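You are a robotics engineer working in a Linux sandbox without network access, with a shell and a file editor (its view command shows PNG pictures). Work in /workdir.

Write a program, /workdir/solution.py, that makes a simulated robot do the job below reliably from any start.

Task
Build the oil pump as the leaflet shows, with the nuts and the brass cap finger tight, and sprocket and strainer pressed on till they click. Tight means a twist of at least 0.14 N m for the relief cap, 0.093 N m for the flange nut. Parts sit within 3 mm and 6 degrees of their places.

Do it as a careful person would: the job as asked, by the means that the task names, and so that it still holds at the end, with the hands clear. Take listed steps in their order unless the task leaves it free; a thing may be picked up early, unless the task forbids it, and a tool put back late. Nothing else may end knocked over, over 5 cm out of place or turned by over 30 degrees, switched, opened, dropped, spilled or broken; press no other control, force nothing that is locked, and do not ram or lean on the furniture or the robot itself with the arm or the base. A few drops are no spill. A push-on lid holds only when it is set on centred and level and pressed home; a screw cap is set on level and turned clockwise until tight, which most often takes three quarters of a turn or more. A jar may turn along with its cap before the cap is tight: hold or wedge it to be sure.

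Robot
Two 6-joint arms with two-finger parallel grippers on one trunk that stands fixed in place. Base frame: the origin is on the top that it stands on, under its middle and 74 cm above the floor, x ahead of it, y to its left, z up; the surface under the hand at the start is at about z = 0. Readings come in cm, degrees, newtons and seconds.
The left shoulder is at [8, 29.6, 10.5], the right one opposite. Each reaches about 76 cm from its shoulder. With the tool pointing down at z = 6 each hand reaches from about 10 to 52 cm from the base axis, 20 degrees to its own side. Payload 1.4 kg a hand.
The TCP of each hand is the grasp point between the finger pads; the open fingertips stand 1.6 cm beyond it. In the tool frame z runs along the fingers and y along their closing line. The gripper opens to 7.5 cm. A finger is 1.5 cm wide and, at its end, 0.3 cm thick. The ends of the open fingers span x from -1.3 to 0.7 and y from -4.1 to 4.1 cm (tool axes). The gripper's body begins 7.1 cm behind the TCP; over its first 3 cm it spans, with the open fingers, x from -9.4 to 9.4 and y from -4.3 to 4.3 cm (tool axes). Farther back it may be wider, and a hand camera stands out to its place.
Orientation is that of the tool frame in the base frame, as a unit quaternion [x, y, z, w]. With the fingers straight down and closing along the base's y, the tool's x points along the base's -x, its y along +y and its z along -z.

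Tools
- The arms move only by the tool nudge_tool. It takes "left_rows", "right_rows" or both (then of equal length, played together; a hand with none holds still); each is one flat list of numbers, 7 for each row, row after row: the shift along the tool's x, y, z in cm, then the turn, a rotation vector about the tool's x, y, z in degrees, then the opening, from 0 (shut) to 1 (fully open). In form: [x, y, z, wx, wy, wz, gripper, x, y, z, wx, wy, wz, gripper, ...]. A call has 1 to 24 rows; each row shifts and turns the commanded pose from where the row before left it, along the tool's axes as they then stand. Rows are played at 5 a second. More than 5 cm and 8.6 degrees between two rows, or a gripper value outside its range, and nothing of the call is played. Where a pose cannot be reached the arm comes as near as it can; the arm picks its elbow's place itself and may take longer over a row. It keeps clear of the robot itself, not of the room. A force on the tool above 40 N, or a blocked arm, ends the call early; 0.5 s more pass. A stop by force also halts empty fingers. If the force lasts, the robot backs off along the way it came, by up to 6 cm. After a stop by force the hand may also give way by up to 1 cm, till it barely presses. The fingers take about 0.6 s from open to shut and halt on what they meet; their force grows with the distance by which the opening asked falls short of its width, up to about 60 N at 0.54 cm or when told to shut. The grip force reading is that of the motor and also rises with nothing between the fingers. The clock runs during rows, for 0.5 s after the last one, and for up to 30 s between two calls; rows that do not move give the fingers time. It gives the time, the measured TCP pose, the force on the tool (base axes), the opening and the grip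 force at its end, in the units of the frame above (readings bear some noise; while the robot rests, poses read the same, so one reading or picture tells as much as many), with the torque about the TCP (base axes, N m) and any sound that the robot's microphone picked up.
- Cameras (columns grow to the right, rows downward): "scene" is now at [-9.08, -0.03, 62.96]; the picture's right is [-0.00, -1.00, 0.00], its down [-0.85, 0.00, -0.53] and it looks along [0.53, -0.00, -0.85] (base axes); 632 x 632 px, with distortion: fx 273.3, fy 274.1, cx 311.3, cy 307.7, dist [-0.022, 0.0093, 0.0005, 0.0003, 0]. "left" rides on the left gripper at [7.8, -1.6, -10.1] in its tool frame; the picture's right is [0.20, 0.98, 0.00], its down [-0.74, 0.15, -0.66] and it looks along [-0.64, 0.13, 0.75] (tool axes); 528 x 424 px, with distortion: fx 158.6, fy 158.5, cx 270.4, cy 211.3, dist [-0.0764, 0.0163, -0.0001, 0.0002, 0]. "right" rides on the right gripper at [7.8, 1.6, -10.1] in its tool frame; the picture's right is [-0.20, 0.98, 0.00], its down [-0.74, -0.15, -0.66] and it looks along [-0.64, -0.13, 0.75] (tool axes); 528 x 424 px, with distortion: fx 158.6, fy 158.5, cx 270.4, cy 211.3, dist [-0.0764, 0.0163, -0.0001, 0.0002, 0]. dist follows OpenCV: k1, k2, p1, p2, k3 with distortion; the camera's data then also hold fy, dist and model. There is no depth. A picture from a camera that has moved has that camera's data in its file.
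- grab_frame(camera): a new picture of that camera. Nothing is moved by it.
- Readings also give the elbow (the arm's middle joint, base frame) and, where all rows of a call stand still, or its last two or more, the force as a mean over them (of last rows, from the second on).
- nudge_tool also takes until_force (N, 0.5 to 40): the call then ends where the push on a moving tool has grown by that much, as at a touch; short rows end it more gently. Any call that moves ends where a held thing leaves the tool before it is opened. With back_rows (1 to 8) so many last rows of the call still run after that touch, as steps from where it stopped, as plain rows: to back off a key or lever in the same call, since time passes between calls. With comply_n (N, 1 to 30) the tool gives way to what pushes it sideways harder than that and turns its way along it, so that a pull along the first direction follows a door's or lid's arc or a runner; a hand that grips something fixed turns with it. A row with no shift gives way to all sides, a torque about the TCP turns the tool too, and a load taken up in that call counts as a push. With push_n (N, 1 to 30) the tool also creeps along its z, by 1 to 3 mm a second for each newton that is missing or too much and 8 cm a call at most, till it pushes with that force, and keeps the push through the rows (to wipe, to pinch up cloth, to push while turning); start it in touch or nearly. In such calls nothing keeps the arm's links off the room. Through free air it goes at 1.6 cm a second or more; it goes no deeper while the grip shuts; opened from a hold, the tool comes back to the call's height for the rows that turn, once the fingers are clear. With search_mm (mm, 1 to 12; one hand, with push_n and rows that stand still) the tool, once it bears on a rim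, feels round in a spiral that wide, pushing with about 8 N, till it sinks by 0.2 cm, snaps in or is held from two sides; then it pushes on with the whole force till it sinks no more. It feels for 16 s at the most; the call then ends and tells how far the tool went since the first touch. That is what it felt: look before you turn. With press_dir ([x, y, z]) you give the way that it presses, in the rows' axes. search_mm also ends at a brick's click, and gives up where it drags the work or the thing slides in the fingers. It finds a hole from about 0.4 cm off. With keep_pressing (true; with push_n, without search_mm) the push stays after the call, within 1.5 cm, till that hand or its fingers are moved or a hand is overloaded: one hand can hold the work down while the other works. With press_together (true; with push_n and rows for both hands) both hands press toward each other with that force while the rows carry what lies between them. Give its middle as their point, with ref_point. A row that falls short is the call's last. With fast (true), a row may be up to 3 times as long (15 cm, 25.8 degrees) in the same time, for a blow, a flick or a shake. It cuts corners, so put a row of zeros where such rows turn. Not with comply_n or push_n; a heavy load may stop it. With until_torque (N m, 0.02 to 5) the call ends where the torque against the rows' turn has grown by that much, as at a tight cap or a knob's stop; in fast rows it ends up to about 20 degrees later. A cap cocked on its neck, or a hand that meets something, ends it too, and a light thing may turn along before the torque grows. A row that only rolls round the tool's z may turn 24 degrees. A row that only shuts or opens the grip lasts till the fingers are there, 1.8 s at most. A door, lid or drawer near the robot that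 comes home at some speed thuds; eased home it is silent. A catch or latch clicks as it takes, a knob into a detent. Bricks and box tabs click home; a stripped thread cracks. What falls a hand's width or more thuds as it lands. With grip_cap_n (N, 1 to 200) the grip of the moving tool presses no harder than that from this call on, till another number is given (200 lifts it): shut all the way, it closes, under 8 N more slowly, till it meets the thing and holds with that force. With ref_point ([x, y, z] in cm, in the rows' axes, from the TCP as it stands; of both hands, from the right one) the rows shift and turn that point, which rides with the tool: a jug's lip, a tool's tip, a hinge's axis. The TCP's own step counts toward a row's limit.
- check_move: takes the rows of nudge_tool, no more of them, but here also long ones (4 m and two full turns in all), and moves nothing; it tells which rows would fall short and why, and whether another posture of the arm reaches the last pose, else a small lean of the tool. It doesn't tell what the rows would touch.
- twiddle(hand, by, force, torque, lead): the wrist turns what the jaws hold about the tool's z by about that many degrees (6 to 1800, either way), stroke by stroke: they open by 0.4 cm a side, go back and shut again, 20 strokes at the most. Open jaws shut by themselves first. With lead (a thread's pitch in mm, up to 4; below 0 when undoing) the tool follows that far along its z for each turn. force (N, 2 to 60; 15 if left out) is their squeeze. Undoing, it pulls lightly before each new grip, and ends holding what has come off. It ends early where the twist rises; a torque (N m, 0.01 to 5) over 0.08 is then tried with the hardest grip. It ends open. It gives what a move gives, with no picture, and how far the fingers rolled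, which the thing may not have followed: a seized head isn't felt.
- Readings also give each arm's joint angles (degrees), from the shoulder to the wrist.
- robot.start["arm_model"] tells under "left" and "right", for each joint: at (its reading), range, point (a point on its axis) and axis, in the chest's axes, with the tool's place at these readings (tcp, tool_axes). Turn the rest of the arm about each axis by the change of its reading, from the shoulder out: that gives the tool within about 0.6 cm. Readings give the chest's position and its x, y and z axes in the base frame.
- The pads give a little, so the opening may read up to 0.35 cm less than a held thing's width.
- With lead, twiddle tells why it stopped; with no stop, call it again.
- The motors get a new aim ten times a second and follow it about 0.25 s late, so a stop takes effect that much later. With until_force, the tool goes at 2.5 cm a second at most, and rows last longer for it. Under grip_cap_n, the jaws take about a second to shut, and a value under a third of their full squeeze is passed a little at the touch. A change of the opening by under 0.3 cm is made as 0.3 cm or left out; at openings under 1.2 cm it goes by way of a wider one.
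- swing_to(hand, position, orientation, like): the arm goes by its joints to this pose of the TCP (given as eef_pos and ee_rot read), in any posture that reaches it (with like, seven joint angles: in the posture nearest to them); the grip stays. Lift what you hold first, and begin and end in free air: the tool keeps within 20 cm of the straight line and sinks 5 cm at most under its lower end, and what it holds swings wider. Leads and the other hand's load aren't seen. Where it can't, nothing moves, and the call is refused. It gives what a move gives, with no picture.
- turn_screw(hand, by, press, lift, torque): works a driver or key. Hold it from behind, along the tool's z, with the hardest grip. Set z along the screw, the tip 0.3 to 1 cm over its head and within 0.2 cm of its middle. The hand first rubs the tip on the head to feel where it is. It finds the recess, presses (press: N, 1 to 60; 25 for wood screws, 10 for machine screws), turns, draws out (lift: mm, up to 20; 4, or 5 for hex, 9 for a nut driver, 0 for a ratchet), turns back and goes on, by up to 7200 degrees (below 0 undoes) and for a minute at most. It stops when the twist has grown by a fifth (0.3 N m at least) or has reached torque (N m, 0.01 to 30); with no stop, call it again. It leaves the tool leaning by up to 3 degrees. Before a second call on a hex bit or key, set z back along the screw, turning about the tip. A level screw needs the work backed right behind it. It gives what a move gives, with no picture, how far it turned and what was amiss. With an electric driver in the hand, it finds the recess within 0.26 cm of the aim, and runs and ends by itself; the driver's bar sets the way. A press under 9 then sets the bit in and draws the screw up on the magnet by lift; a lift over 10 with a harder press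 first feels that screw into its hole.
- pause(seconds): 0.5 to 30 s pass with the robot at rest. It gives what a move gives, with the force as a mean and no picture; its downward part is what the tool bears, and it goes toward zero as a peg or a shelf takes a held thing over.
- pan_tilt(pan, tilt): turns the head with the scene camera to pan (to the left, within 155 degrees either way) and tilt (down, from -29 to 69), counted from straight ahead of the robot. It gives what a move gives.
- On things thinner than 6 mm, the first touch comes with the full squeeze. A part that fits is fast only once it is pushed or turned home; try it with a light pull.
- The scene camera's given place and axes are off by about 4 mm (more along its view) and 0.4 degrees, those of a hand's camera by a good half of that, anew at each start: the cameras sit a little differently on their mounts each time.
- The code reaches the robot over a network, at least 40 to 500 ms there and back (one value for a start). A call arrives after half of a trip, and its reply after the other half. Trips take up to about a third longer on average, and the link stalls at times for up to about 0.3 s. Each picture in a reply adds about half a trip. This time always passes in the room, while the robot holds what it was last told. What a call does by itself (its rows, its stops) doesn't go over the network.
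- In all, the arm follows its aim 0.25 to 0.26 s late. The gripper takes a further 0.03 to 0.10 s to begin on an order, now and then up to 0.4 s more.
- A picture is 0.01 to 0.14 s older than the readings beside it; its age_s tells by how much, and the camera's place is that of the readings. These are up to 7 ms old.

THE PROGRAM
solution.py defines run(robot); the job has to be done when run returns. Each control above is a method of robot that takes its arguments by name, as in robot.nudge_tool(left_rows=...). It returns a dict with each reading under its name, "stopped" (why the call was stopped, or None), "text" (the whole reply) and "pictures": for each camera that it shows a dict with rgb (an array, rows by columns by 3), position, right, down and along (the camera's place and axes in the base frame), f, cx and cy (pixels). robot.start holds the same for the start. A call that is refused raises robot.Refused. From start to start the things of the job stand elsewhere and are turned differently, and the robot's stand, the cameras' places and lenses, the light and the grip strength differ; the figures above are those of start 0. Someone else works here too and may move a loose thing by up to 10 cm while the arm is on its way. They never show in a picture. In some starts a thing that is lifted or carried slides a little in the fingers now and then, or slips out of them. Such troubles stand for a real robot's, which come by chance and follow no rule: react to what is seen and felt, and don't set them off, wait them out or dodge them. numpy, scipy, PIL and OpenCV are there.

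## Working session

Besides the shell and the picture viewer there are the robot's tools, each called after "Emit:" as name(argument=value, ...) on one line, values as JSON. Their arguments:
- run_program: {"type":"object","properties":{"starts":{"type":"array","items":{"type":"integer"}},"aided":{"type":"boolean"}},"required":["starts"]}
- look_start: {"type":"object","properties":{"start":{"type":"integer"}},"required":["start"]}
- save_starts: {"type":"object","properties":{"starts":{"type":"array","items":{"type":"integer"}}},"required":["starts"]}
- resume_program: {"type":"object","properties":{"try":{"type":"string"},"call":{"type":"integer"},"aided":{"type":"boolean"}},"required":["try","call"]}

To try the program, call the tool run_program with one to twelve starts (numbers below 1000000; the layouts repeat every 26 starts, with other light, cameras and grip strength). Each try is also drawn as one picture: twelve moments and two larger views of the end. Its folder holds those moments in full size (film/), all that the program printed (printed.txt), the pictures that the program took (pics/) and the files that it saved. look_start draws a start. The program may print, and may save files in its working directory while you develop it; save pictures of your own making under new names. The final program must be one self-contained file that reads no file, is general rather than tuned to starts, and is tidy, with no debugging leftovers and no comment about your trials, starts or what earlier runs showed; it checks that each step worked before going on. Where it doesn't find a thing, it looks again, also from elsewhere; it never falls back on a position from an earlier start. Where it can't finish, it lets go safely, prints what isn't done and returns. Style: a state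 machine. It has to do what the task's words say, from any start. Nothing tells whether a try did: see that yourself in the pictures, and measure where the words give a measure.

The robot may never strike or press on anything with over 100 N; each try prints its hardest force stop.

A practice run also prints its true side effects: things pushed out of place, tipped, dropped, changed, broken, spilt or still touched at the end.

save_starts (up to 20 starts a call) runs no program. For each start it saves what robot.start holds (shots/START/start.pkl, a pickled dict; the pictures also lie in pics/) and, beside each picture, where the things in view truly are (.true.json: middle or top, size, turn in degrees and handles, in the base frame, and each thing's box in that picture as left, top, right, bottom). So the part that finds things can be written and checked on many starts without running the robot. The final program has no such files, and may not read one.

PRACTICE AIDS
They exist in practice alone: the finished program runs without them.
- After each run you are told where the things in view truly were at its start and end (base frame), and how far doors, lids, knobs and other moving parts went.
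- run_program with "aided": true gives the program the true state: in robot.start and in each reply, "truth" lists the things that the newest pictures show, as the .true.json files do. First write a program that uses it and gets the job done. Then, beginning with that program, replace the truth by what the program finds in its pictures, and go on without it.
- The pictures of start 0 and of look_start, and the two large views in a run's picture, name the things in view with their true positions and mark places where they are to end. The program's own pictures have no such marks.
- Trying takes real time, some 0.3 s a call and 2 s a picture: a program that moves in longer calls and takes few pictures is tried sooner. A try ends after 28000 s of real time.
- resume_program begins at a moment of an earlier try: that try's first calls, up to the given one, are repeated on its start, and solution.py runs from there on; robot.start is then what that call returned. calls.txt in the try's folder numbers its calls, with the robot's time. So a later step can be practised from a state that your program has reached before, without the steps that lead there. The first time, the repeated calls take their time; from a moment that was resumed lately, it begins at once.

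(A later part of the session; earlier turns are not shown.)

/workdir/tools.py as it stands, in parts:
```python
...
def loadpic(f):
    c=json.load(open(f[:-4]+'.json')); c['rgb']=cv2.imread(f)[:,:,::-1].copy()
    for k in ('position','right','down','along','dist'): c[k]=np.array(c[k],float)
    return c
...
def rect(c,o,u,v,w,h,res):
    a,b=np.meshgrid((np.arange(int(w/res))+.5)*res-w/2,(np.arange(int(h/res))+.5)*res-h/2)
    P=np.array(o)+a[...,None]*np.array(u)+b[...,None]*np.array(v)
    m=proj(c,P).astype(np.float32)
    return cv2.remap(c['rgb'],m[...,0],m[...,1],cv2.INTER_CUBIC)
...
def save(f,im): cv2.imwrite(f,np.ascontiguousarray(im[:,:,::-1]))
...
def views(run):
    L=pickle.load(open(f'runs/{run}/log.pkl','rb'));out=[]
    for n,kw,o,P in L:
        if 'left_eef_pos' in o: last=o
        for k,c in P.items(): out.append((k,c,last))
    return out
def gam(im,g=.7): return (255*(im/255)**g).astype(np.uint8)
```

View /workdir/tmp/a.png

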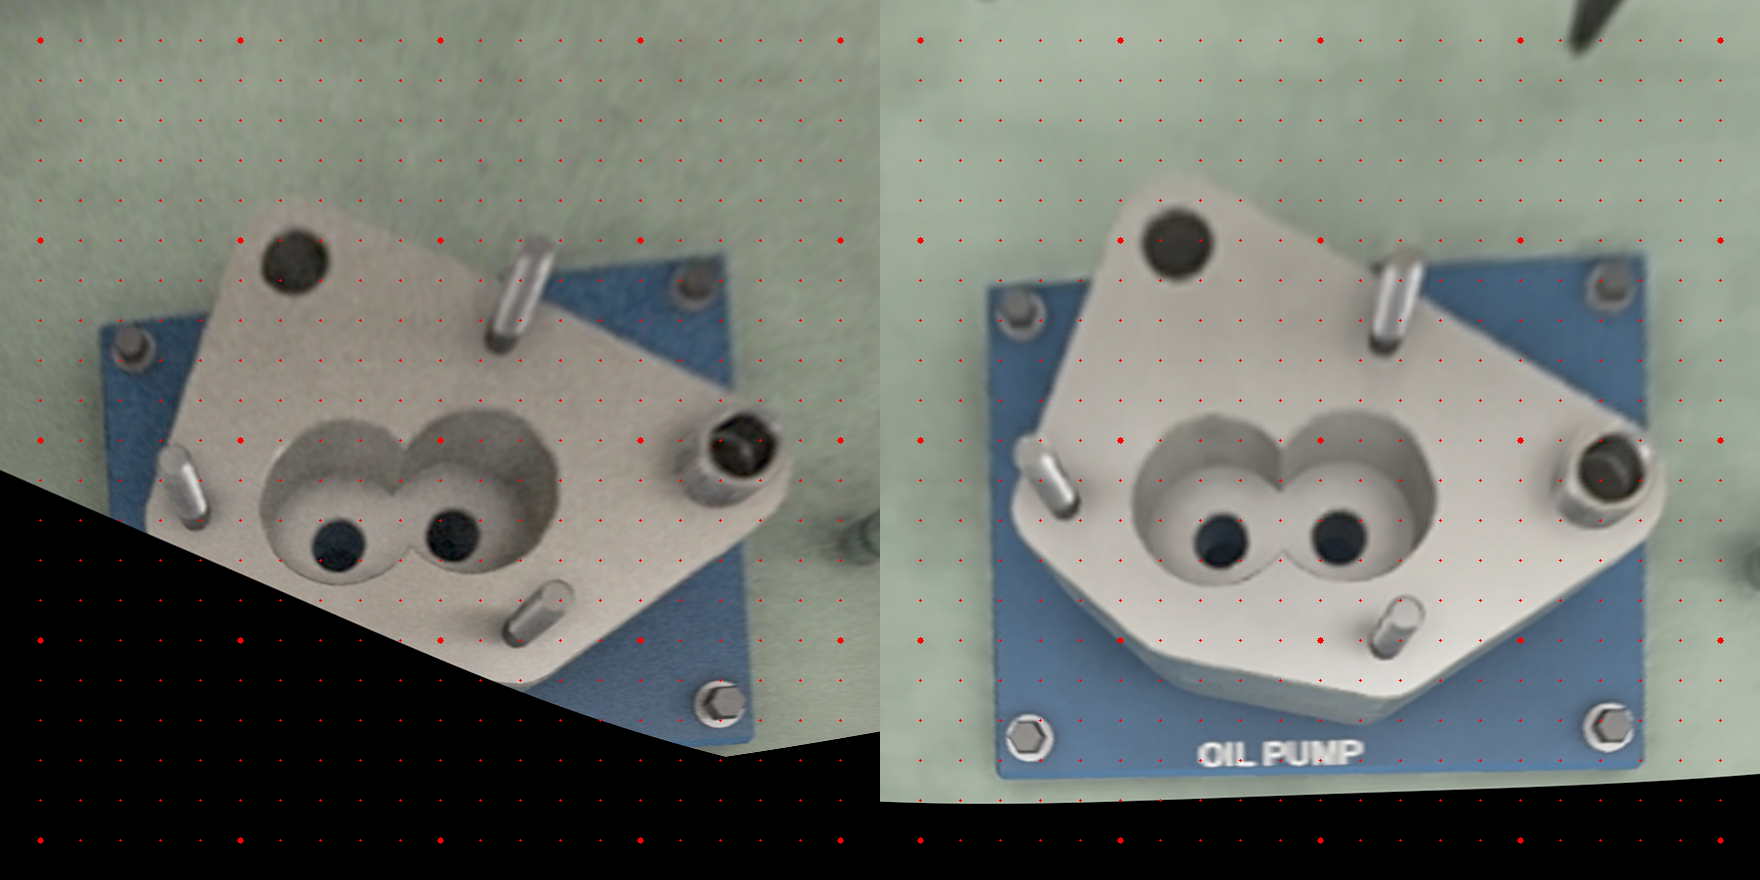

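```bash
cd /workdir && cat > src/p1_geom.py <<'EOF'
import itertools
import math
from dataclasses import dataclass, field

import cv2
import numpy as np
from scipy.spatial import ConvexHull
from scipy.spatial.transform import Rotation


# ---------------------------------------------------------------------------
# Poses: 4 x 4 matrices, in centimetres and degrees
# ---------------------------------------------------------------------------

UP = np.array([0.0, 0.0, 1.0])


def shift(x, y=None, z=None):
    pose = np.eye(4)
    pose[:3, 3] = x if y is None else (x, y, z)
    return pose


def turn(vector):
    """The pose that turns by a rotation vector."""
    pose = np.eye(4)
    pose[:3, :3] = cv2.Rodrigues(np.radians(np.asarray(vector, float)))[0]
    return pose


def turn_x(angle):
    return turn((angle, 0, 0))


def turn_y(angle):
    return turn((0, angle, 0))


def turn_z(angle):
    return turn((0, 0, angle))


def turn_of(pose):
    """The rotation vector of a pose."""
    return Rotation.from_matrix(pose[:3, :3]).as_rotvec(degrees=True)


def turn_about(point, vector):
    return shift(point) @ turn(vector) @ shift(-np.asarray(point))


def inverse(pose):
    back = np.eye(4)
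    back[:3, :3] = pose[:3, :3].T
    back[:3, 3] = -pose[:3, :3].T @ pose[:3, 3]
    return back


def apply(pose, points):
    return np.asarray(points, float) @ pose[:3, :3].T + pose[:3, 3]


def length(vector):
    return float(np.linalg.norm(vector))


def unit(vectors):
    vectors = np.asarray(vectors, float)
    return vectors / (np.linalg.norm(vectors, axis=-1, keepdims=True) + 1e-12)


def wrap(angle, period=360.0):
    return (angle + period / 2) % period - period / 2


def bearing(vector):
    return math.degrees(math.atan2(vector[1], vector[0]))


def turn_between(a, b):
    """The shortest rotation vector that takes direction a to direction b."""
    axis = np.cross(a, b)
    return unit(axis) * math.degrees(math.atan2(length(axis), np.dot(a, b)))


def tilt_of(pose):
    return math.degrees(math.acos(np.clip(pose[2, 2], -1, 1)))


def blend(a, b, share):
    pose = a @ turn(turn_of(inverse(a) @ b) * share)
    pose[:3, 3] = a[:3, 3] + (b[:3, 3] - a[:3, 3]) * share
    return pose
EOF
cat > src/p2_solid.py <<'EOF'
# ---------------------------------------------------------------------------
# Shapes: stacks of prisms and cones that know their own edges
# ---------------------------------------------------------------------------

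def circle(radius, x=0.0, y=0.0, corners=36):
    angles = np.arange(corners) * 2 * np.pi / corners
    return np.c_[x + radius * np.cos(angles), y + radius * np.sin(angles)]


def rectangle(width, depth, x=0.0, y=0.0):
    return np.array([(-1, -1), (1, -1), (1, 1), (-1, 1)]) * (width / 2, depth / 2) + (x, y)


def hull(*outlines):
    points = np.vstack(outlines)
    return points[ConvexHull(points).vertices]


def toothed(teeth, flank):
    """The outline of a wheel; flank lists (radius, half width) from a tooth's root to its tip."""
    tooth = [(r, -w, 0) for r, w in flank] + [(r, w, 0) for r, w in flank[::-1]]
    return np.vstack([apply(turn_z(360 * k / teeth), tooth)[:, :2] for k in range(teeth)])


@dataclass
class Layer:
    """An outline drawn from height low to high, where it is taper times as large."""
    outline: np.ndarray
    low: float
    high: float
    taper: float = 1.0
    hole: bool = False
    rims: tuple = (True, True)


class Solid:
    CELL = 0.04
    CREASE = math.cos(math.radians(40))

    def __init__(self, layers, spacing=0.15):
        self.layers = layers
        corners = np.vstack([np.c_[layer.outline * scale, np.full(len(layer.outline), z)]
                             for layer in layers if not layer.hole
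                             for scale, z in ((1, layer.low), (layer.taper, layer.high))])
        self.least, self.most = corners.min(0), corners.max(0)
        self.height = self.most[2]
        self.radius = np.hypot(corners[:, 0], corners[:, 1]).max()
        self.masks = [self._mask(layer.outline) for layer in layers]
        samples = [edge for layer in layers for edge in self._edges(layer, spacing)]
        points, along, first, second = (np.vstack(column) for column in zip(*samples))
        around = [self.contains(points + 0.08 * (a * unit(first + second) + b * unit(first - second)))
                  for a, b in ((1, 0), (-1, 0), (0, 1), (0, -1))]
        sharp = np.sum(first * second, 1) < self.CREASE
        real = np.where(sharp, np.sum(around, 0) % 2 == 1, ~around[0] & around[1])
        self.points, self.along, self.sharp = points[real], along[real], sharp[real]
        self.faces = first[real], second[real]

    def _mask(self, outline):
        size = np.ceil((self.most - self.least)[:2] / self.CELL).astype(int) + 2
        mask = np.zeros(size[::-1], np.uint8)
        corners = np.round((outline - self.least[:2]) / self.CELL * 16).astype(np.int32)
        return cv2.fillPoly(mask, [corners], 1, shift=4).astype(bool)

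    @staticmethod
    def _edges(layer, spacing):
        """Yields points on edges, with the edge's direction and the normals of the two faces there."""
        count = len(layer.outline)
        foot = np.c_[layer.outline, np.full(count, layer.low)]
        head = np.c_[layer.outline * layer.taper, np.full(count, layer.high)]
        sides = np.roll(foot, -1, 0) - foot
        walls = unit(np.cross(sides, head - foot)) * (-1 if layer.hole else 1)
        for wanted, ring, normal in zip(layer.rims, (foot, head), (-UP, UP)):
            if wanted:
                ends = np.r_[0, np.cumsum(np.linalg.norm(np.roll(ring, -1, 0) - ring, axis=1))]
                number = max(16, int(ends[-1] / spacing))
                marks = (np.arange(number) + 0.5) * ends[-1] / number
                side = np.searchsorted(ends, marks) - 1
                along = unit(sides[side])
                yield (ring[side] + along * (marks - ends[side])[:, None], along, walls[side],
                       np.tile(normal, (number, 1)))
        number = int(np.linalg.norm(head - foot, axis=1).max() / spacing)
        for k in range(number):
            yield foot + (head - foot) * (k + 0.5) / number, unit(head - foot), walls, np.roll(walls, 1, 0)

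    def contains(self, points):
        result = np.zeros(points.shape[:-1], bool)
        near = np.all((points > self.least) & (points < self.most), axis=-1)
        points = points[near]
        inside = np.zeros(len(points), bool)
        for layer, mask in zip(self.layers, self.masks):
            level = np.flatnonzero((points[:, 2] >= layer.low) & (points[:, 2] < layer.high))
            scale = 1 + (layer.taper - 1) * (points[level, 2:] - layer.low) / (layer.high - layer.low)
            cell = np.round((points[level, :2] / scale - self.least[:2]) / self.CELL).astype(int)
            valid = np.all((cell >= 0) & (cell < mask.shape[::-1]), axis=1)
            inside[level[valid][mask[cell[valid, 1], cell[valid, 0]]]] = not layer.hole
        result[near] = inside
        return result

    def hides(self, points, eye):
        """Which of the points the solid hides from the eye (all in the solid's frame)."""
        rays = eye - points
        reach = np.linalg.norm(rays, axis=1)
        rays = rays / reach[:, None] + 1e-9
        a, b = (self.least - points) / rays, (self.most - points) / rays
        enter = np.maximum(np.minimum(a, b).max(1), 0.1)
        leave = np.minimum(np.maximum(a, b).min(1), reach)
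        crossing = np.flatnonzero(leave > enter)
        steps = enter[crossing, None] + (leave - enter)[crossing, None] * np.linspace(0.02, 1, 36) ** 1.5
        hidden = np.zeros(len(points), bool)
        hidden[crossing] = self.contains(points[crossing, None] + steps[..., None] * rays[crossing, None]).any(1)
        return hidden

    def edges_seen_from(self, eye):
        """Indices of the edge points that show from the eye, and which of them are on an outline."""
        first, second = (np.sum(face * (eye - self.points), 1) > 0 for face in self.faces)
        index = np.flatnonzero((first != second) | (self.sharp & first))
        lifted = self.points[index] + 0.07 * unit(self.faces[0][index] + self.faces[1][index])
        index = index[~self.hides(lifted, eye)]
        return index, first[index] != second[index]
EOF
cat > src/p4_view.py <<'EOF'
# ---------------------------------------------------------------------------
# Pictures, and fitting shapes to the edges in them
# ---------------------------------------------------------------------------

class View:
    """A picture with its camera; pose takes the camera's frame to the base frame."""

    def __init__(self, picture):
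        self.rgb = np.asarray(picture["rgb"])
        self.image = cv2.GaussianBlur(self.rgb.astype(np.float32), (0, 0), 0.6)
        self.focal = np.array([picture["f"], picture.get("fy", picture["f"])])
        self.centre = np.array([picture["cx"], picture["cy"]])
        self.lens = np.array(picture.get("dist", np.zeros(5)), float)
        axes = np.column_stack([picture["right"], picture["down"], picture["along"]])
        self.pose = shift(picture["position"])
        self.pose[:3, :3] = Rotation.from_matrix(axes).as_matrix()
        self.usable = np.zeros(self.rgb.shape[:2], np.uint8)
        self.usable[3:-3, 3:-3] = 1

    @property
    def eye(self):
        return self.pose[:3, 3]

    def project(self, points):
        local = (np.asarray(points, float) - self.eye) @ self.pose[:3, :3]
        depth = np.maximum(local[..., 2], 1e-3)
        x, y = (np.clip(local[..., k] / depth, -4, 4) for k in (0, 1))
        k1, k2, p1, p2, k3 = self.lens
        r2 = x * x + y * y
        gain = 1 + r2 * (k1 + r2 * (k2 + r2 * k3))
        bent = np.stack([x * gain + 2 * p1 * x * y + p2 * (r2 + 2 * x * x),
                         y * gain + p1 * (r2 + 2 * y * y) + 2 * p2 * x * y], -1)
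        return bent * self.focal + self.centre

    def rays(self, pixels):
        flat = ((np.asarray(pixels, float) - self.centre) / self.focal).reshape(-1, 1, 2)
        flat = cv2.undistortPointsIter(flat, np.eye(3), self.lens, None, None, (cv2.TERM_CRITERIA_COUNT, 30, 0))
        return unit(np.c_[flat[:, 0], np.ones(len(flat))]) @ self.pose[:3, :3].T

    def on_level(self, pixels, height):
        rays = self.rays(pixels)
        return self.eye + rays * ((height - self.eye[2]) / np.minimum(rays[:, 2:], -1e-3))

    def sample(self, pixels, image=None, smooth=cv2.INTER_LINEAR):
        """Values of an image at pixels, which are given as an array of two dimensions or three."""
        image = self.image if image is None else image
        grid = np.asarray(pixels, np.float32)
        if grid.size == 0:
            return np.zeros(grid.shape[:-1] + image.shape[2:], image.dtype)
        values = cv2.remap(image, grid.reshape(len(grid), -1, 2), None, smooth)
        return values.reshape(grid.shape[:-1] + image.shape[2:])

    def shows(self, pixels):
        return self.sample(pixels, self.usable, cv2.INTER_NEAREST) > 0


class Outline:
    """The edges of a solid as one view should show them."""

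    def __init__(self, view, solid, pose, others=()):
        index, _ = solid.edges_seen_from(apply(inverse(pose), view.eye))
        self.whole = len(index)
        index = index[view.shows(view.project(apply(pose, solid.points[index])))]
        for other, other_pose in others:
            back = inverse(other_pose)
            index = index[~other.hides(apply(back @ pose, solid.points[index]), apply(back, view.eye))]
        self.view, self.index = view, index
        self.points, self.along = solid.points[index], solid.along[index]

    def place(self, pose):
        """The points in the base frame, their pixels, and the edges' directions and normals there."""
        points = apply(pose, self.points)
        pixels = self.view.project(points)
        along = unit(self.view.project(points + 0.02 * self.along @ pose[:3, :3].T) - pixels)
        return points, pixels, along, along[:, ::-1] * (1, -1)

    def measure(self, pose, reach):
        """Looks across each edge for the picture's edge.

        Gives the points, the pixels that each moves across its edge per cm, the way
        to the edge in pixels, and a weight that is zero where there is none.
        """
        points, pixels, along, normals = self.place(pose)
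        offsets = np.arange(-reach - 1.5, reach + 1.51, 0.5)
        lines = pixels[:, None] + offsets[:, None] * normals[:, None]
        profile = sum(self.view.sample(lines + side * along[:, None], smooth=cv2.INTER_CUBIC)
                      for side in (-0.8, 0, 0.8)) / 3
        slope = contrast(profile[:, 2:] - profile[:, :-2]) * self.view.shows(lines[:, 1:-1])
        before, here, after = slope[:, :-2], slope[:, 1:-1], slope[:, 2:]
        strength = here ** 2 / (here ** 2 + EDGE_CONTRAST ** 2)
        peaks = (here > before) & (here >= after) & (before > 0) & (after > 0)
        merit = peaks * strength * here ** 0.3 * np.exp(-0.7 * (offsets[2:-2] / reach) ** 2)
        best = np.arange(len(points)), merit.argmax(1)
        bend = np.minimum(before[best] - 2 * here[best] + after[best], -1e-6)
        way = offsets[2:-2][best[1]] + 0.25 * np.clip((before[best] - after[best]) / bend, -1, 1)
        gain = np.stack([np.sum((self.view.project(points + step) - pixels) * normals, 1) / 0.01
                         for step in np.eye(3) * 0.01], 1)
        return points, gain, way, strength[best] * peaks[best]


EDGE_CONTRAST = 5.0


def contrast(difference):
    """The size of a colour difference, with hue counted more than brightness."""
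    grey = difference.mean(-1)
    return np.sqrt(grey ** 2 + 2.0 * np.sum((difference - grey[..., None]) ** 2, -1))


@dataclass
class Fit:
    pose: np.ndarray
    support: float
    count: int
    spread: np.ndarray


def fit(solid, pose, views, doubt, pivot=None, others=(), reaches=(4, 3, 2, 1.5, 1.5), expected=None):
    """Moves a solid till its edges lie on those of the views.

    doubt tells how far it may be off the expected pose: along the axes of pivot in cm,
    then about them in degrees. support is the share of its edges that are then found.
    """
    expected = pose if expected is None else expected
    pivot = shift(expected[:3, 3]) if pivot is None else pivot
    back = inverse(pivot)
    stiffness = np.diag(1 / np.square(doubt))
    information, support, count = stiffness, 0.0, 0
    for round_, reach in enumerate(reaches):
        if round_ % 2 == 0:
            outlines = [Outline(view, solid, pose, others) for view in views]
            outlines = [outline for outline in outlines if len(outline.points) > 3]
        if not outlines:
            return Fit(pose, 0.0, 0, np.asarray(doubt, float))
        measured = [outline.measure(pose, reach) for outline in outlines]
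        points, gain, way, weight = (np.concatenate(column) for column in zip(*measured))
        gain = gain @ pivot[:3, :3]
        slopes = np.c_[gain, np.radians(np.cross(apply(back, points), gain))]
        strayed = back @ pose @ inverse(expected) @ pivot
        strayed = np.r_[strayed[:3, 3], turn_of(strayed)]
        step = np.zeros(6)
        for scale in np.array([1.0, 0.6, 0.4, 0.3, 0.3]) * reach:
            trust = weight / (1 + ((way - slopes @ step) / scale) ** 2) ** 2 / max(1.0, reach / 2) ** 2
            information = slopes.T @ (slopes * trust[:, None]) + stiffness
            step = np.linalg.solve(information, slopes.T @ (trust * way) - stiffness @ strayed)
        pose = pivot @ shift(step[:3]) @ turn(step[3:]) @ back @ pose
        support, count = float(np.mean(weight * np.exp(-((way - slopes @ step) / 0.9) ** 2))), len(way)
    return Fit(pose, support, count, np.sqrt(np.diag(np.linalg.inv(information))))
EOF
cat > lib.py <<'EOF'
import glob
from tools import *
for f in sorted(glob.glob('/workdir/src/p[0-9]*.py')):
    exec(compile(open(f).read(),f,'exec'))
def draw(view,items,scale=3,margin=12,others=(),box=None,g=.7):
    px=[]
    for i,(s,T) in enumerate(items):
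        o=Outline(view,s,T,[it for j,it in enumerate(items) if j!=i]+list(others)); px.append(o.place(T)[1])
    allp=np.vstack(px)
    H,W=view.rgb.shape[:2]
    if box is None:
        if len(allp)==0: allp=np.array([[0,0],[W,H]])
        lo=np.maximum(allp.min(0)-margin,0).astype(int);hi=np.minimum(allp.max(0)+margin,[W,H]).astype(int)
    else: lo,hi=np.maximum(np.array(box[:2]),0).astype(int),np.minimum(np.array(box[2:]),[W,H]).astype(int)
    if scale>20: scale=scale/max(hi-lo)
    im=cv2.resize(gam(view.rgb[lo[1]:hi[1],lo[0]:hi[0]],g),None,fx=scale,fy=scale,interpolation=cv2.INTER_CUBIC)
    cols=[(255,0,0),(0,255,255),(255,255,0),(255,0,255),(0,255,0)]
    for i,p in enumerate(px):
        for u in (p-lo+.5)*scale-.5: cv2.circle(im,(int(round(u[0]*8)),int(round(u[1]*8))),6,cols[i%5],-1,cv2.LINE_AA,3)
    return im if H==632 else im[::-1,::-1].copy()
EOF
cat > /tmp/ba.py <<'EOF'
import sys; sys.path.insert(0,'/workdir')
from lib import *
import time
P=dict(pw=20,pd=15,px=1.2,py=1.0,ph=.6,top=4.4,floor=2.6,pr=2.05,gx=1.6,br=.7,s0=-5.3,s1x=2.6,s1y=3.8,sr=.4,sh=2.0,bx=7.8,bro=1.0,bri=.75,bh=.8,tx=-2.4,ty=6.2,tr=.85,r0=1.3,r1=1.3,r2=1.7,r3=1.7,r4=1.3,fx=-2.8,fy=-2.6)
def body(p):
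    g=type('G',(),p)
    out=hull(circle(g.r0,g.s0,0),circle(g.r1,g.s1x,-g.s1y),circle(g.r2,g.bx,0),circle(g.r3,g.tx,g.ty),circle(g.r4,g.fx,g.fy))
    L=[Layer(rectangle(g.pw,g.pd,g.px,g.py),0,g.ph),Layer(out,g.ph,g.top),Layer(circle(g.bro,g.bx),g.top,g.top+g.bh)]
    L+=[Layer(circle(g.sr,x,y),g.top,g.top+g.sh) for x,y in ((g.s0,0),(g.s1x,g.s1y),(g.s1x,-g.s1y))]
    for s in (-1,1): L+=[Layer(circle(g.pr,s*g.gx),g.floor,g.top,hole=True),Layer(circle(g.br,s*g.gx),g.ph,g.floor,hole=True,rims=(False,True))]
    L+=[Layer(circle(g.bri,g.bx),1,g.top+g.bh,hole=True,rims=(False,True)),Layer(circle(g.tr,g.tx,g.ty),1,g.top,hole=True,rims=(False,True))]
    return Solid(L,.25)
if __name__=='__main__':
    t=time.time();S=body(P);print(len(S.points),time.time()-t)
    V=[v for v in views('006_start5')[3:] if v[0]!='scene'][:44]
    T0=shift(39.6,3.9,0)@turn_z(-89)
    ims=[]
    for i,(k,c,o) in enumerate(V):
        v=View(c);t=time.time()
        f=fit(S,T0,[v],[1,1,1,4,4,4],shift(o[k+'_eef_pos']),reaches=(12,10,8,6,4,3,2,2))
        print(i,k,round(f.support,2),f.count,round(time.time()-t,2),end=' | ')
        if i%8==0: ims.append(draw(v,[(S,f.pose)],600))
    save('tmp/a.png',grid(ims,3))
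EOF
python3 /tmp/ba.py
```

```text
4908 0.02805042266845703
0 right 0.31 934 0.16 | 1 right 0.51 866 0.16 | 2 right 0.5 871 0.16 | 3 right 0.43 631 0.14 | 4 right 0.33 781 0.16 | 5 right 0.29 969 0.16 | 6 right 0.55 926 0.17 | 7 right 0.26 931 0.17 | 8 right 0.28 906 0.17 | 9 right 0.32 817 0.15 | 10 right 0.48 920 0.16 | 11 right 0.27 902 0.16 | 12 right 0.44 822 0.15 | 13 right 0.4 980 0.17 | 14 right 0.52 756 0.16 | 15 right 0.57 868 0.16 | 16 right 0.24 930 0.17 | 17 right 0.52 864 0.17 | 18 right 0.61 982 0.16 | 19 right 0.46 853 0.16 | 20 right 0.29 952 0.16 | 21 right 0.55 904 0.17 | 22 left 0.68 876 0.16 | 23 left 0.47 578 0.14 | 24 left 0.55 995 0.17 | 25 left 0.57 917 0.17 | 26 left 0.54 976 0.17 | 27 left 0.51 935 0.17 | 28 left 0.47 785 0.16 | 29 left 0.5 858 0.16 | 30 left 0.49 920 0.17 | 31 left 0.58 847 0.17 | 32 left 0.44 843 0.17 | 33 left 0.45 683 0.15 | 34 left 0.56 979 0.17 | 35 left 0.55 966 0.17 | 36 left 0.54 958 0.17 | 37 left 0.51 880 0.16 | 38 left 0.55 900 0.17 | 39 left 0.58 794 0.16 | 40 left 0.63 877 0.17 | 41 left 0.7 855 0.16 | 42 left 0.54 848 0.16 | 43 left 0.54 895 0.17 | 
```

View /workdir/tmp/a.png

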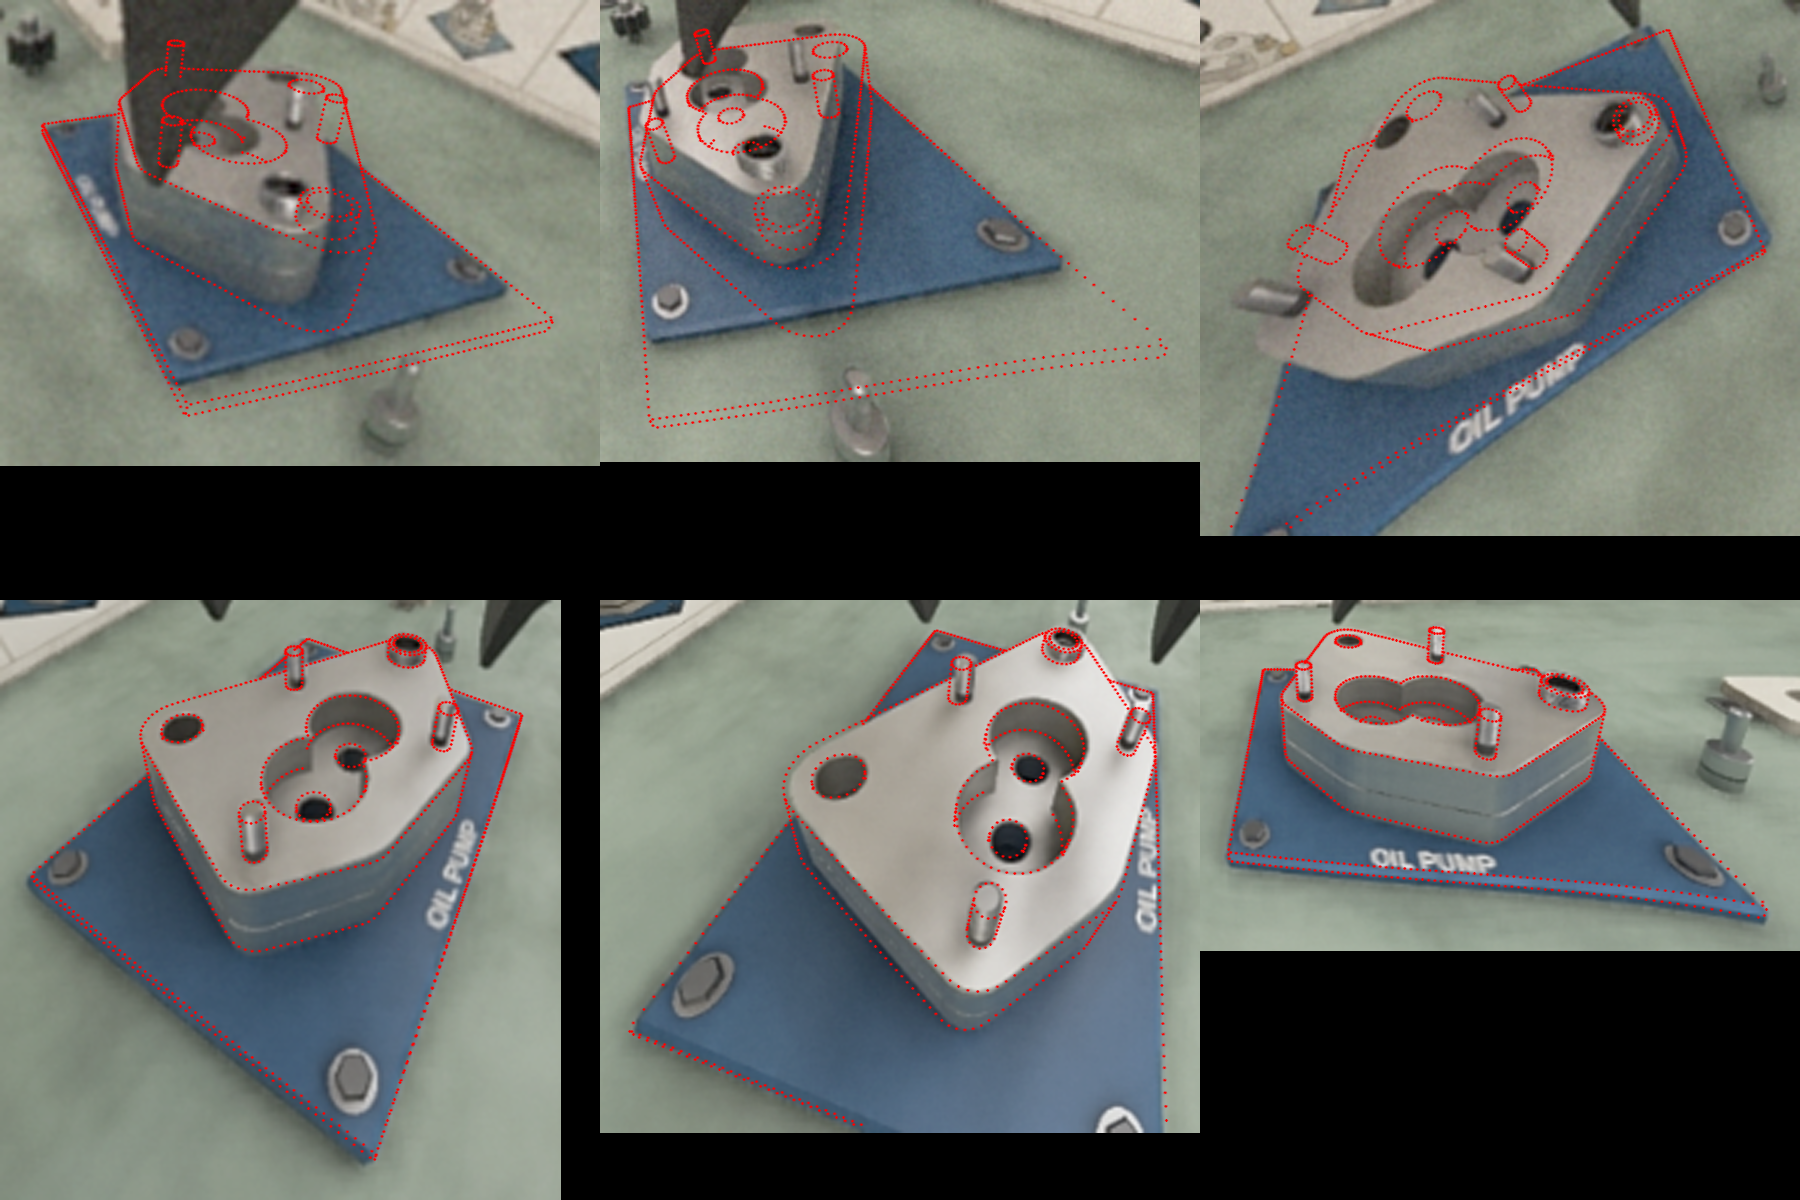

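```bash
cd /workdir && python3 - <<'EOF'
s=open('src/p4_view.py').read()
s=s.replace('''    def shows(self, pixels):
        return self.sample(pixels, self.usable, cv2.INTER_NEAREST) > 0
''','''    def shows(self, pixels):
        return self.sample(pixels, self.usable, cv2.INTER_NEAREST) > 0

    @cached_property
    def edge_distances(self):
        """For each of the directions, every pixel's distance from an edge whose normal points that way."""
        soft = cv2.GaussianBlur(self.image, (0, 0), 0.6)
        dx, dy = (cv2.Scharr(soft, -1, *order, scale=1 / 32) for order in ((1, 0), (0, 1)))
        xx, yy = contrast(dx) ** 2, contrast(dy) ** 2
        angle = np.arctan2(contrast(dx + dy) ** 2 - xx - yy, xx - yy) / 2
        size = np.sqrt(xx + yy) * 100
        edges = cv2.Canny((size * np.cos(angle)).astype(np.int16), (size * np.sin(angle)).astype(np.int16),
                          70 * EDGE_CONTRAST, 130 * EDGE_CONTRAST, L2gradient=True) > 0
        sector = angle / np.pi * DIRECTIONS
        maps = [edges & (np.abs(wrap(sector - k, DIRECTIONS)) < 1.2) for k in range(DIRECTIONS)]
        maps = np.stack([cv2.distanceTransform((~m).astype(np.uint8), cv2.DIST_L2, 3) for m in maps])
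        return np.minimum(maps, 100)
''')
s+='''

def search(solid, pose, view, doubt, pivot=None, others=(), tries=3000, keep=4):
    """The few distinct poses, within about twice the doubt, whose edges lie nearest to those of the view."""
    outline = Outline(view, solid, pose, others)
    if len(outline.points) < 4:
        return [pose]
    random = np.random.default_rng(0)
    pivot = shift(pose[:3, 3]) if pivot is None else pivot
    local = inverse(pivot) @ pose
    some = random.permutation(len(outline.points))[:120]
    ends = apply(local, np.r_[outline.points[some], outline.points[some] + 0.05 * outline.along[some]])
    limit = np.array(view.usable.shape[::-1]) - 1

    def distances(steps):
        turns = pivot[:3, :3] @ Rotation.from_rotvec(steps[:, 3:], degrees=True).as_matrix()
        placed = ends @ turns.transpose(0, 2, 1) + apply(pivot, steps[:, :3])[:, None]
        pixels, ahead = np.split(view.project(placed), 2, axis=1)
        along = ahead - pixels
        sector = np.round(np.arctan2(-along[..., 0], along[..., 1]) / np.pi * DIRECTIONS).astype(int)
        cell = np.clip(np.round(pixels).astype(int), 0, limit)
        return pixels, view.edge_distances[sector % DIRECTIONS, cell[..., 1], cell[..., 0]]

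    steps = random.normal(size=(tries, 6)) * doubt
    pixels, gaps = distances(steps)
    scatter = float(np.median(np.linalg.norm(pixels - pixels.mean(0), axis=-1)))
    for share, survivors in ((0.3, 30), (0.15, 16), (0.07, 8), (0.0, keep)):
        tolerance = max(1.2, share * scatter)
        merit = np.mean(1 / (1 + (gaps / tolerance) ** 2), 1)
        best = []
        while len(best) < survivors and merit.max() > 0:
            best.append(merit.argmax())
            merit[np.abs(pixels[:, :12] - pixels[best[-1], :12]).mean((1, 2)) < max(1.0, tolerance / 3)] = 0
        steps = steps[best]
        if share:
            brood = np.repeat(steps, tries // 3 // len(steps), 0)
            steps = np.r_[steps, brood + random.normal(size=brood.shape) * doubt * share]
            pixels, gaps = distances(steps)
    return [pivot @ shift(step[:3]) @ turn(step[3:]) @ local for step in steps]
'''
s=s.replace("EDGE_CONTRAST = 5.0\n\n\n","").replace("class View:","EDGE_CONTRAST = 5.0\nDIRECTIONS = 12\n\n\nclass View:")
open('src/p4_view.py','w').write(s)
s=open('src/p1_geom.py').read()
s=s.replace("from dataclasses import dataclass, field\n","from dataclasses import dataclass, field\nfrom functools import cached_property\n")
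open('src/p1_geom.py','w').write(s)
EOF
cat >> lib.py <<'EOF'
from scipy.spatial import cKDTree
def bundle(build,P,free,obs,rounds=(3,2,2,1.5,1.5),verbose=True):
    """obs: list of dict(view,pose,doubt,pivot,expected,others)"""
    P=dict(P)
    for reach in rounds:
        S=build(P);D=[]
        for k in free:
            S2=build({**P,k:P[k]+.02})
            d,i=cKDTree(np.c_[S2.points,S2.along*.5,S2.faces[0]*.2]).query(np.c_[S.points,S.along*.5,S.faces[0]*.2])
            e=S2.points[i]-S.points;e-=S2.along[i]*np.sum(e*S2.along[i],1)[:,None];e/=.02
            e[np.linalg.norm(e,axis=1)>3]=0;D.append(e)
        D=np.stack(D,-1);H=np.eye(len(free))*20;g=np.zeros(len(free));sup=[]
        for o in obs:
            f=fit(S,o['pose'],[o['view']],o['doubt'],o.get('pivot'),o.get('others',()),reaches=(reach+1,reach),expected=o['expected']);o['pose']=f.pose;o['support']=f.support;sup.append(f.support)
            ol=Outline(o['view'],S,f.pose,o.get('others',()));pts,gain,way,w=ol.measure(f.pose,reach)
            w=w/(1+(way/(.4*reach))**2)**2
            pv=o.get('pivot'); pv=shift(o['expected'][:3,3]) if pv is None else pv
            gl=gain@pv[:3,:3];A=np.c_[gl,np.radians(np.cross(apply(inverse(pv),pts),gl))];B=np.einsum('ni,nik->nk',gain,D[ol.index])
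            Haa=A.T@(A*w[:,None])+np.diag(1/np.square(o['doubt']));Hab=A.T@(B*w[:,None])
            H+=B.T@(B*w[:,None])-Hab.T@np.linalg.solve(Haa,Hab);g+=B.T@(w*way)
        st=np.linalg.solve(H,g)*1.5
        for k,s in zip(free,st): P[k]=round(float(P[k]+np.clip(s,-.15,.15)),3)
        if verbose: print(reach,np.mean(sup).round(3),np.abs(st).max().round(3))
    return P
EOF
cat > /tmp/ba2.py <<'EOF'
import sys; sys.path.insert(0,'/workdir');sys.path.insert(0,'/tmp')
from lib import *
from ba import *
S=body(P)
V=[v for v in views('006_start5')[3:] if v[0]!='scene'][:44]
T0=shift(39.6,3.9,0)@turn_z(-89)
obs=[]
for i,(k,c,o) in enumerate(V):
    v=View(c);t=time.time();pv=shift(o[k+'_eef_pos']);db=[.5,.5,.5,3,3,3]
    f=max((fit(S,T,[v],db,pv,expected=T0) for T in search(S,T0,v,db,pv)),key=lambda f:f.support)
    print(i,round(f.support,2),round(time.time()-t,2),end=' | ')
    obs.append(dict(view=v,pose=f.pose,doubt=db,pivot=pv,expected=T0))
free=[k for k in P if k not in('gx','ph')]
P=bundle(body,P,free,obs,(4,3,3,3,2,2,2,2,1.5,1.5,1.5));print(P)
S=body(P)
save('tmp/a.png',grid([draw(o['view'],[(S,o['pose'])],600) for o in obs[::8]],3))
print([round(o['support'],2) for o in obs])
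pickle.dump((P,[o['pose'] for o in obs]),open('tmp/ba.pkl','wb'))
EOF
python3 /tmp/ba2.py
```

```text
0 0.49 0.77 | 1 0.59 0.69 | 2 0.62 0.72 | 3 0.49 0.69 | 4 0.46 0.63 | 5 0.55 0.61 | 6 0.55 0.78 | 7 0.55 0.81 | 8 0.56 0.78 | 9 0.53 0.77 | 10 0.48 0.82 | 11 0.49 0.77 | 12 0.45 0.75 | 13 0.52 0.8 | 14 0.53 0.78 | 15 0.58 0.78 | 16 0.5 0.83 | 17 0.54 0.78 | 18 0.6 0.78 | 19 0.58 0.82 | 20 0.51 0.8 | 21 0.55 0.79 | 22 0.69 0.82 | 23 0.47 0.74 | 24 0.56 0.79 | 25 0.58 0.79 | 26 0.53 0.78 | 27 0.53 0.86 | 28 0.48 0.66 | 29 0.53 0.69 | 30 0.52 0.69 | 31 0.58 0.7 | 32 0.5 0.7 | 33 0.46 0.69 | 34 0.56 0.7 | 35 0.57 0.7 | 36 0.56 0.67 | 37 0.51 0.66 | 38 0.57 0.67 | 39 0.59 0.66 | 40 0.63 0.66 | 41 0.7 0.65 | 42 0.55 0.65 | 43 0.55 0.66 | 4 0.496 1.101
3 0.553 0.388
3 0.562 1.455
3 0.526 0.869
2 0.585 0.965
2 0.562 0.57
2 0.58 0.613
2 0.543 0.542
1.5 0.59 0.529
1.5 0.538 0.476
1.5 0.589 0.255
{'pw': 19.756, 'pd': 15.141, 'px': 1.207, 'py': 1.323, 'ph': 0.6, 'top': 4.612, 'floor': 2.43, 'pr': 2.072, 'gx': 1.6, 'br': 0.626, 's0': -5.463, 's1x': 2.537, 's1y': 3.696, 'sr': 0.244, 'sh': 2.148, 'bx': 7.381, 'bro': 0.806, 'bri': 0.916, 'bh': 0.807, 'tx': -2.632, 'ty': 5.82, 'tr': 0.848, 'r0': 1.027, 'r1': 1.187, 'r2': 1.641, 'r3': 2.096, 'r4': 1.474, 'fx': -2.494, 'fy': -2.45}
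[0.58, 0.5, 0.64, 0.5, 0.59, 0.7, 0.69, 0.61, 0.64, 0.63, 0.58, 0.58, 0.54, 0.59, 0.57, 0.53, 0.57, 0.7, 0.7, 0.51, 0.62, 0.65, 0.66, 0.41, 0.58, 0.61, 0.59, 0.56, 0.6, 0.57, 0.57, 0.62, 0.53, 0.48, 0.64, 0.6, 0.58, 0.56, 0.61, 0.65, 0.52, 0.64, 0.5, 0.59]
```

View /workdir/tmp/a.png

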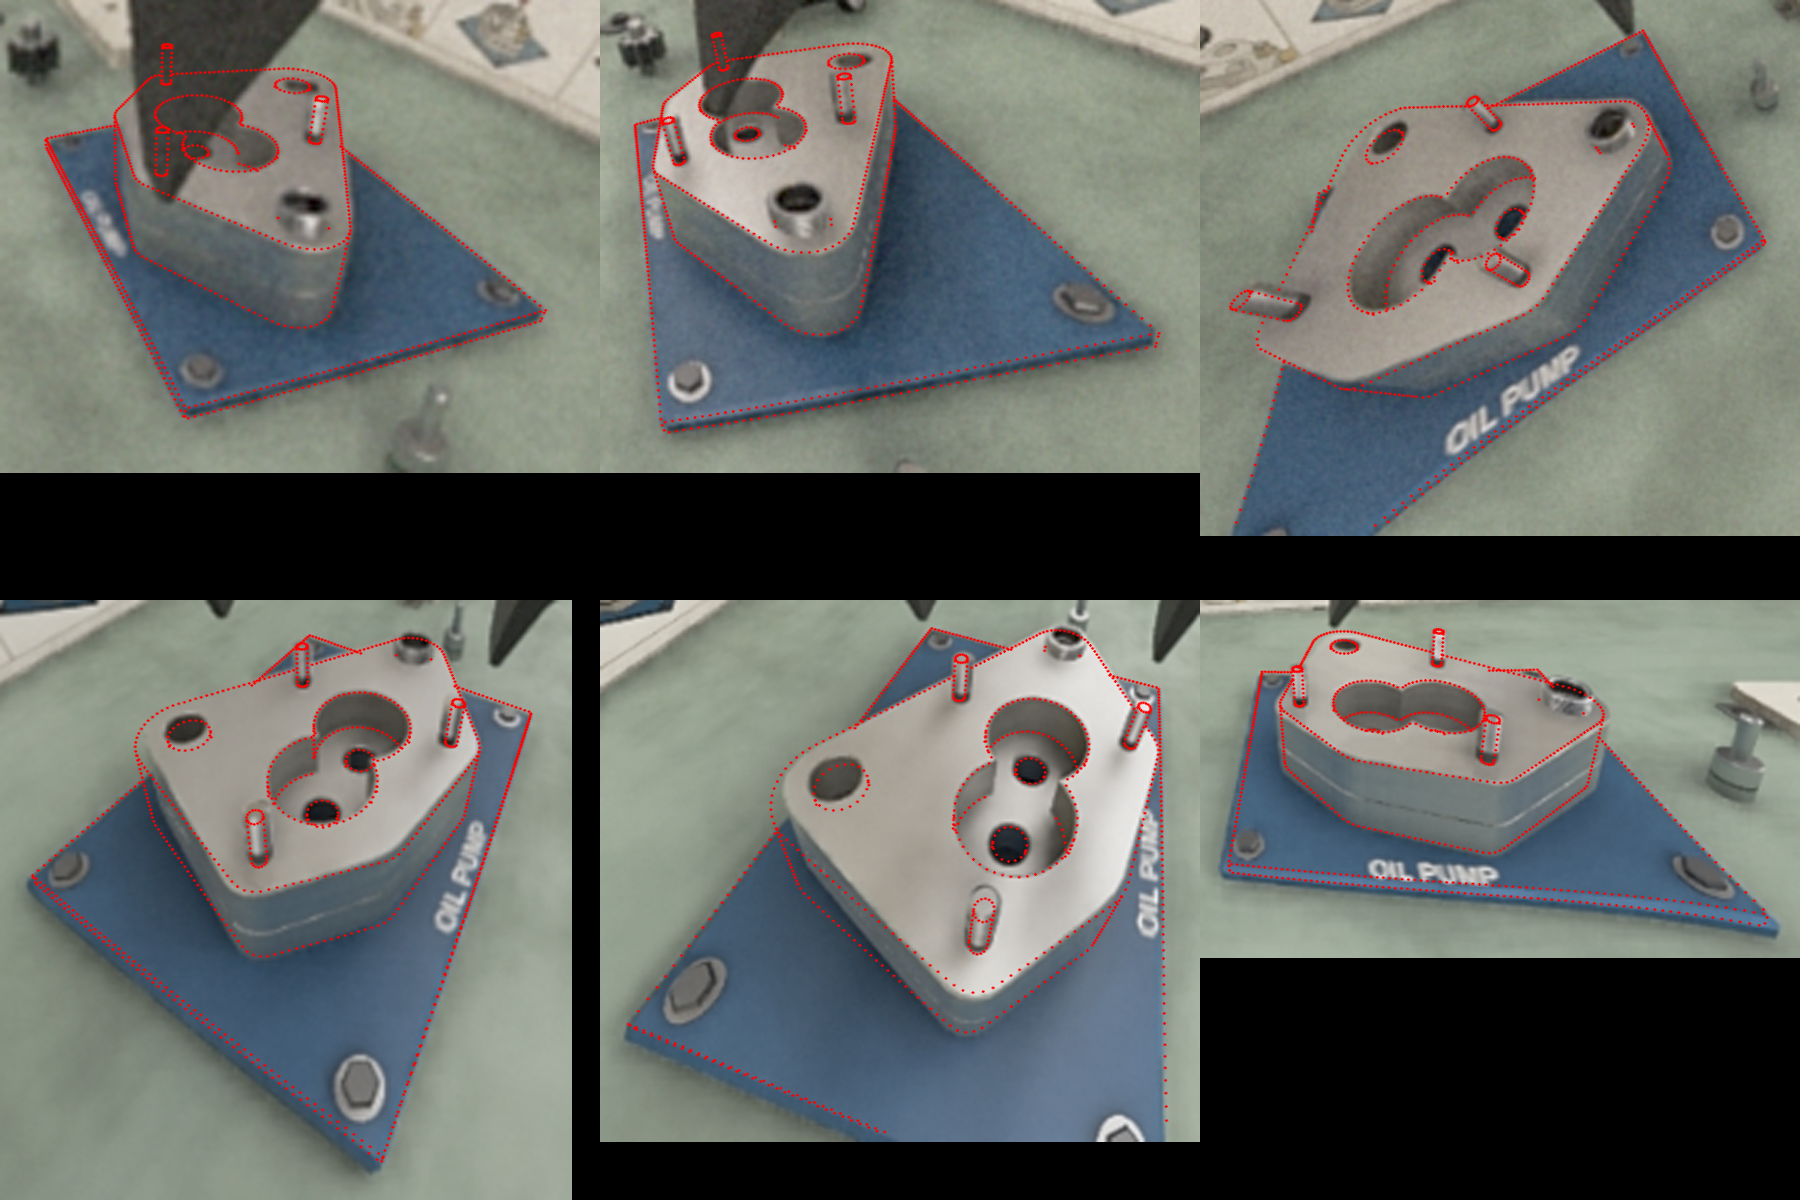

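```bash
cd /workdir && cat > /tmp/f.py <<'EOF'
import sys; sys.path.insert(0,'/workdir')
from lib import *
V=[v for v in views('006_start5')[3:] if v[0]!='scene'][:44]
ims=[]
for h in ('right','left'):
    st=np.stack([c['rgb'] for k,c,o in V if k==h]).astype(float)
    m=st.mean(0)
    k,c,o=[v for v in V if v[0]==h][0];v=View(c)
    T=shift(o[h+'_eef_pos']);T[:3,:3]=Rot.from_quat(o[h+'_ee_rot']).as_matrix()
    x0,y0=130,160;s=3.2
    im=cv2.resize(gam(np.clip(m*1.8,0,255)[y0:350,x0:410],.8),None,fx=s,fy=s,interpolation=cv2.INTER_CUBIC)
    for sg in (-1,1):
        for z in np.arange(1.6,-8,-1):
            u=(v.project(apply(T,[.6,sg*3.75,z]))-[x0,y0]+.5)*s-.5; cv2.circle(im,(int(u[0]),int(u[1])),2,(255,0,0),-1)
    for x in range(140,410,20):
        cv2.putText(im,str(x),(int((x-x0)*s)-10,10),0,.35,(255,255,0))
        for y in range(160,350,20): cv2.circle(im,(int((x-x0+.5)*s),int((y-y0+.5)*s)),1,(255,255,0),-1); cv2.putText(im,str(y),(0,int((y-y0)*s)+4),0,.35,(255,255,0))
    ims.append(im)
    # inner face of far finger, rectified
    c2=dict(c);c2['rgb']=np.clip(m*1.8,0,255).astype(np.uint8);sg=-1 if h=='right' else 1
    im=rect(c2,apply(T,[-3,sg*3.75,-2]),T[:3,0],T[:3,2],14,10,.02)
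    for x in range(-10,4):
        for z in range(-7,3): cv2.circle(im,(int((x+10)/.02),int((z+7)/.02)),3 if x==z==0 else 1,(255,0,0),-1)
    ims.append(im)
save('tmp/a.png',grid(ims,2))
EOF
python3 /tmp/f.py
```

```text
(no output)
```

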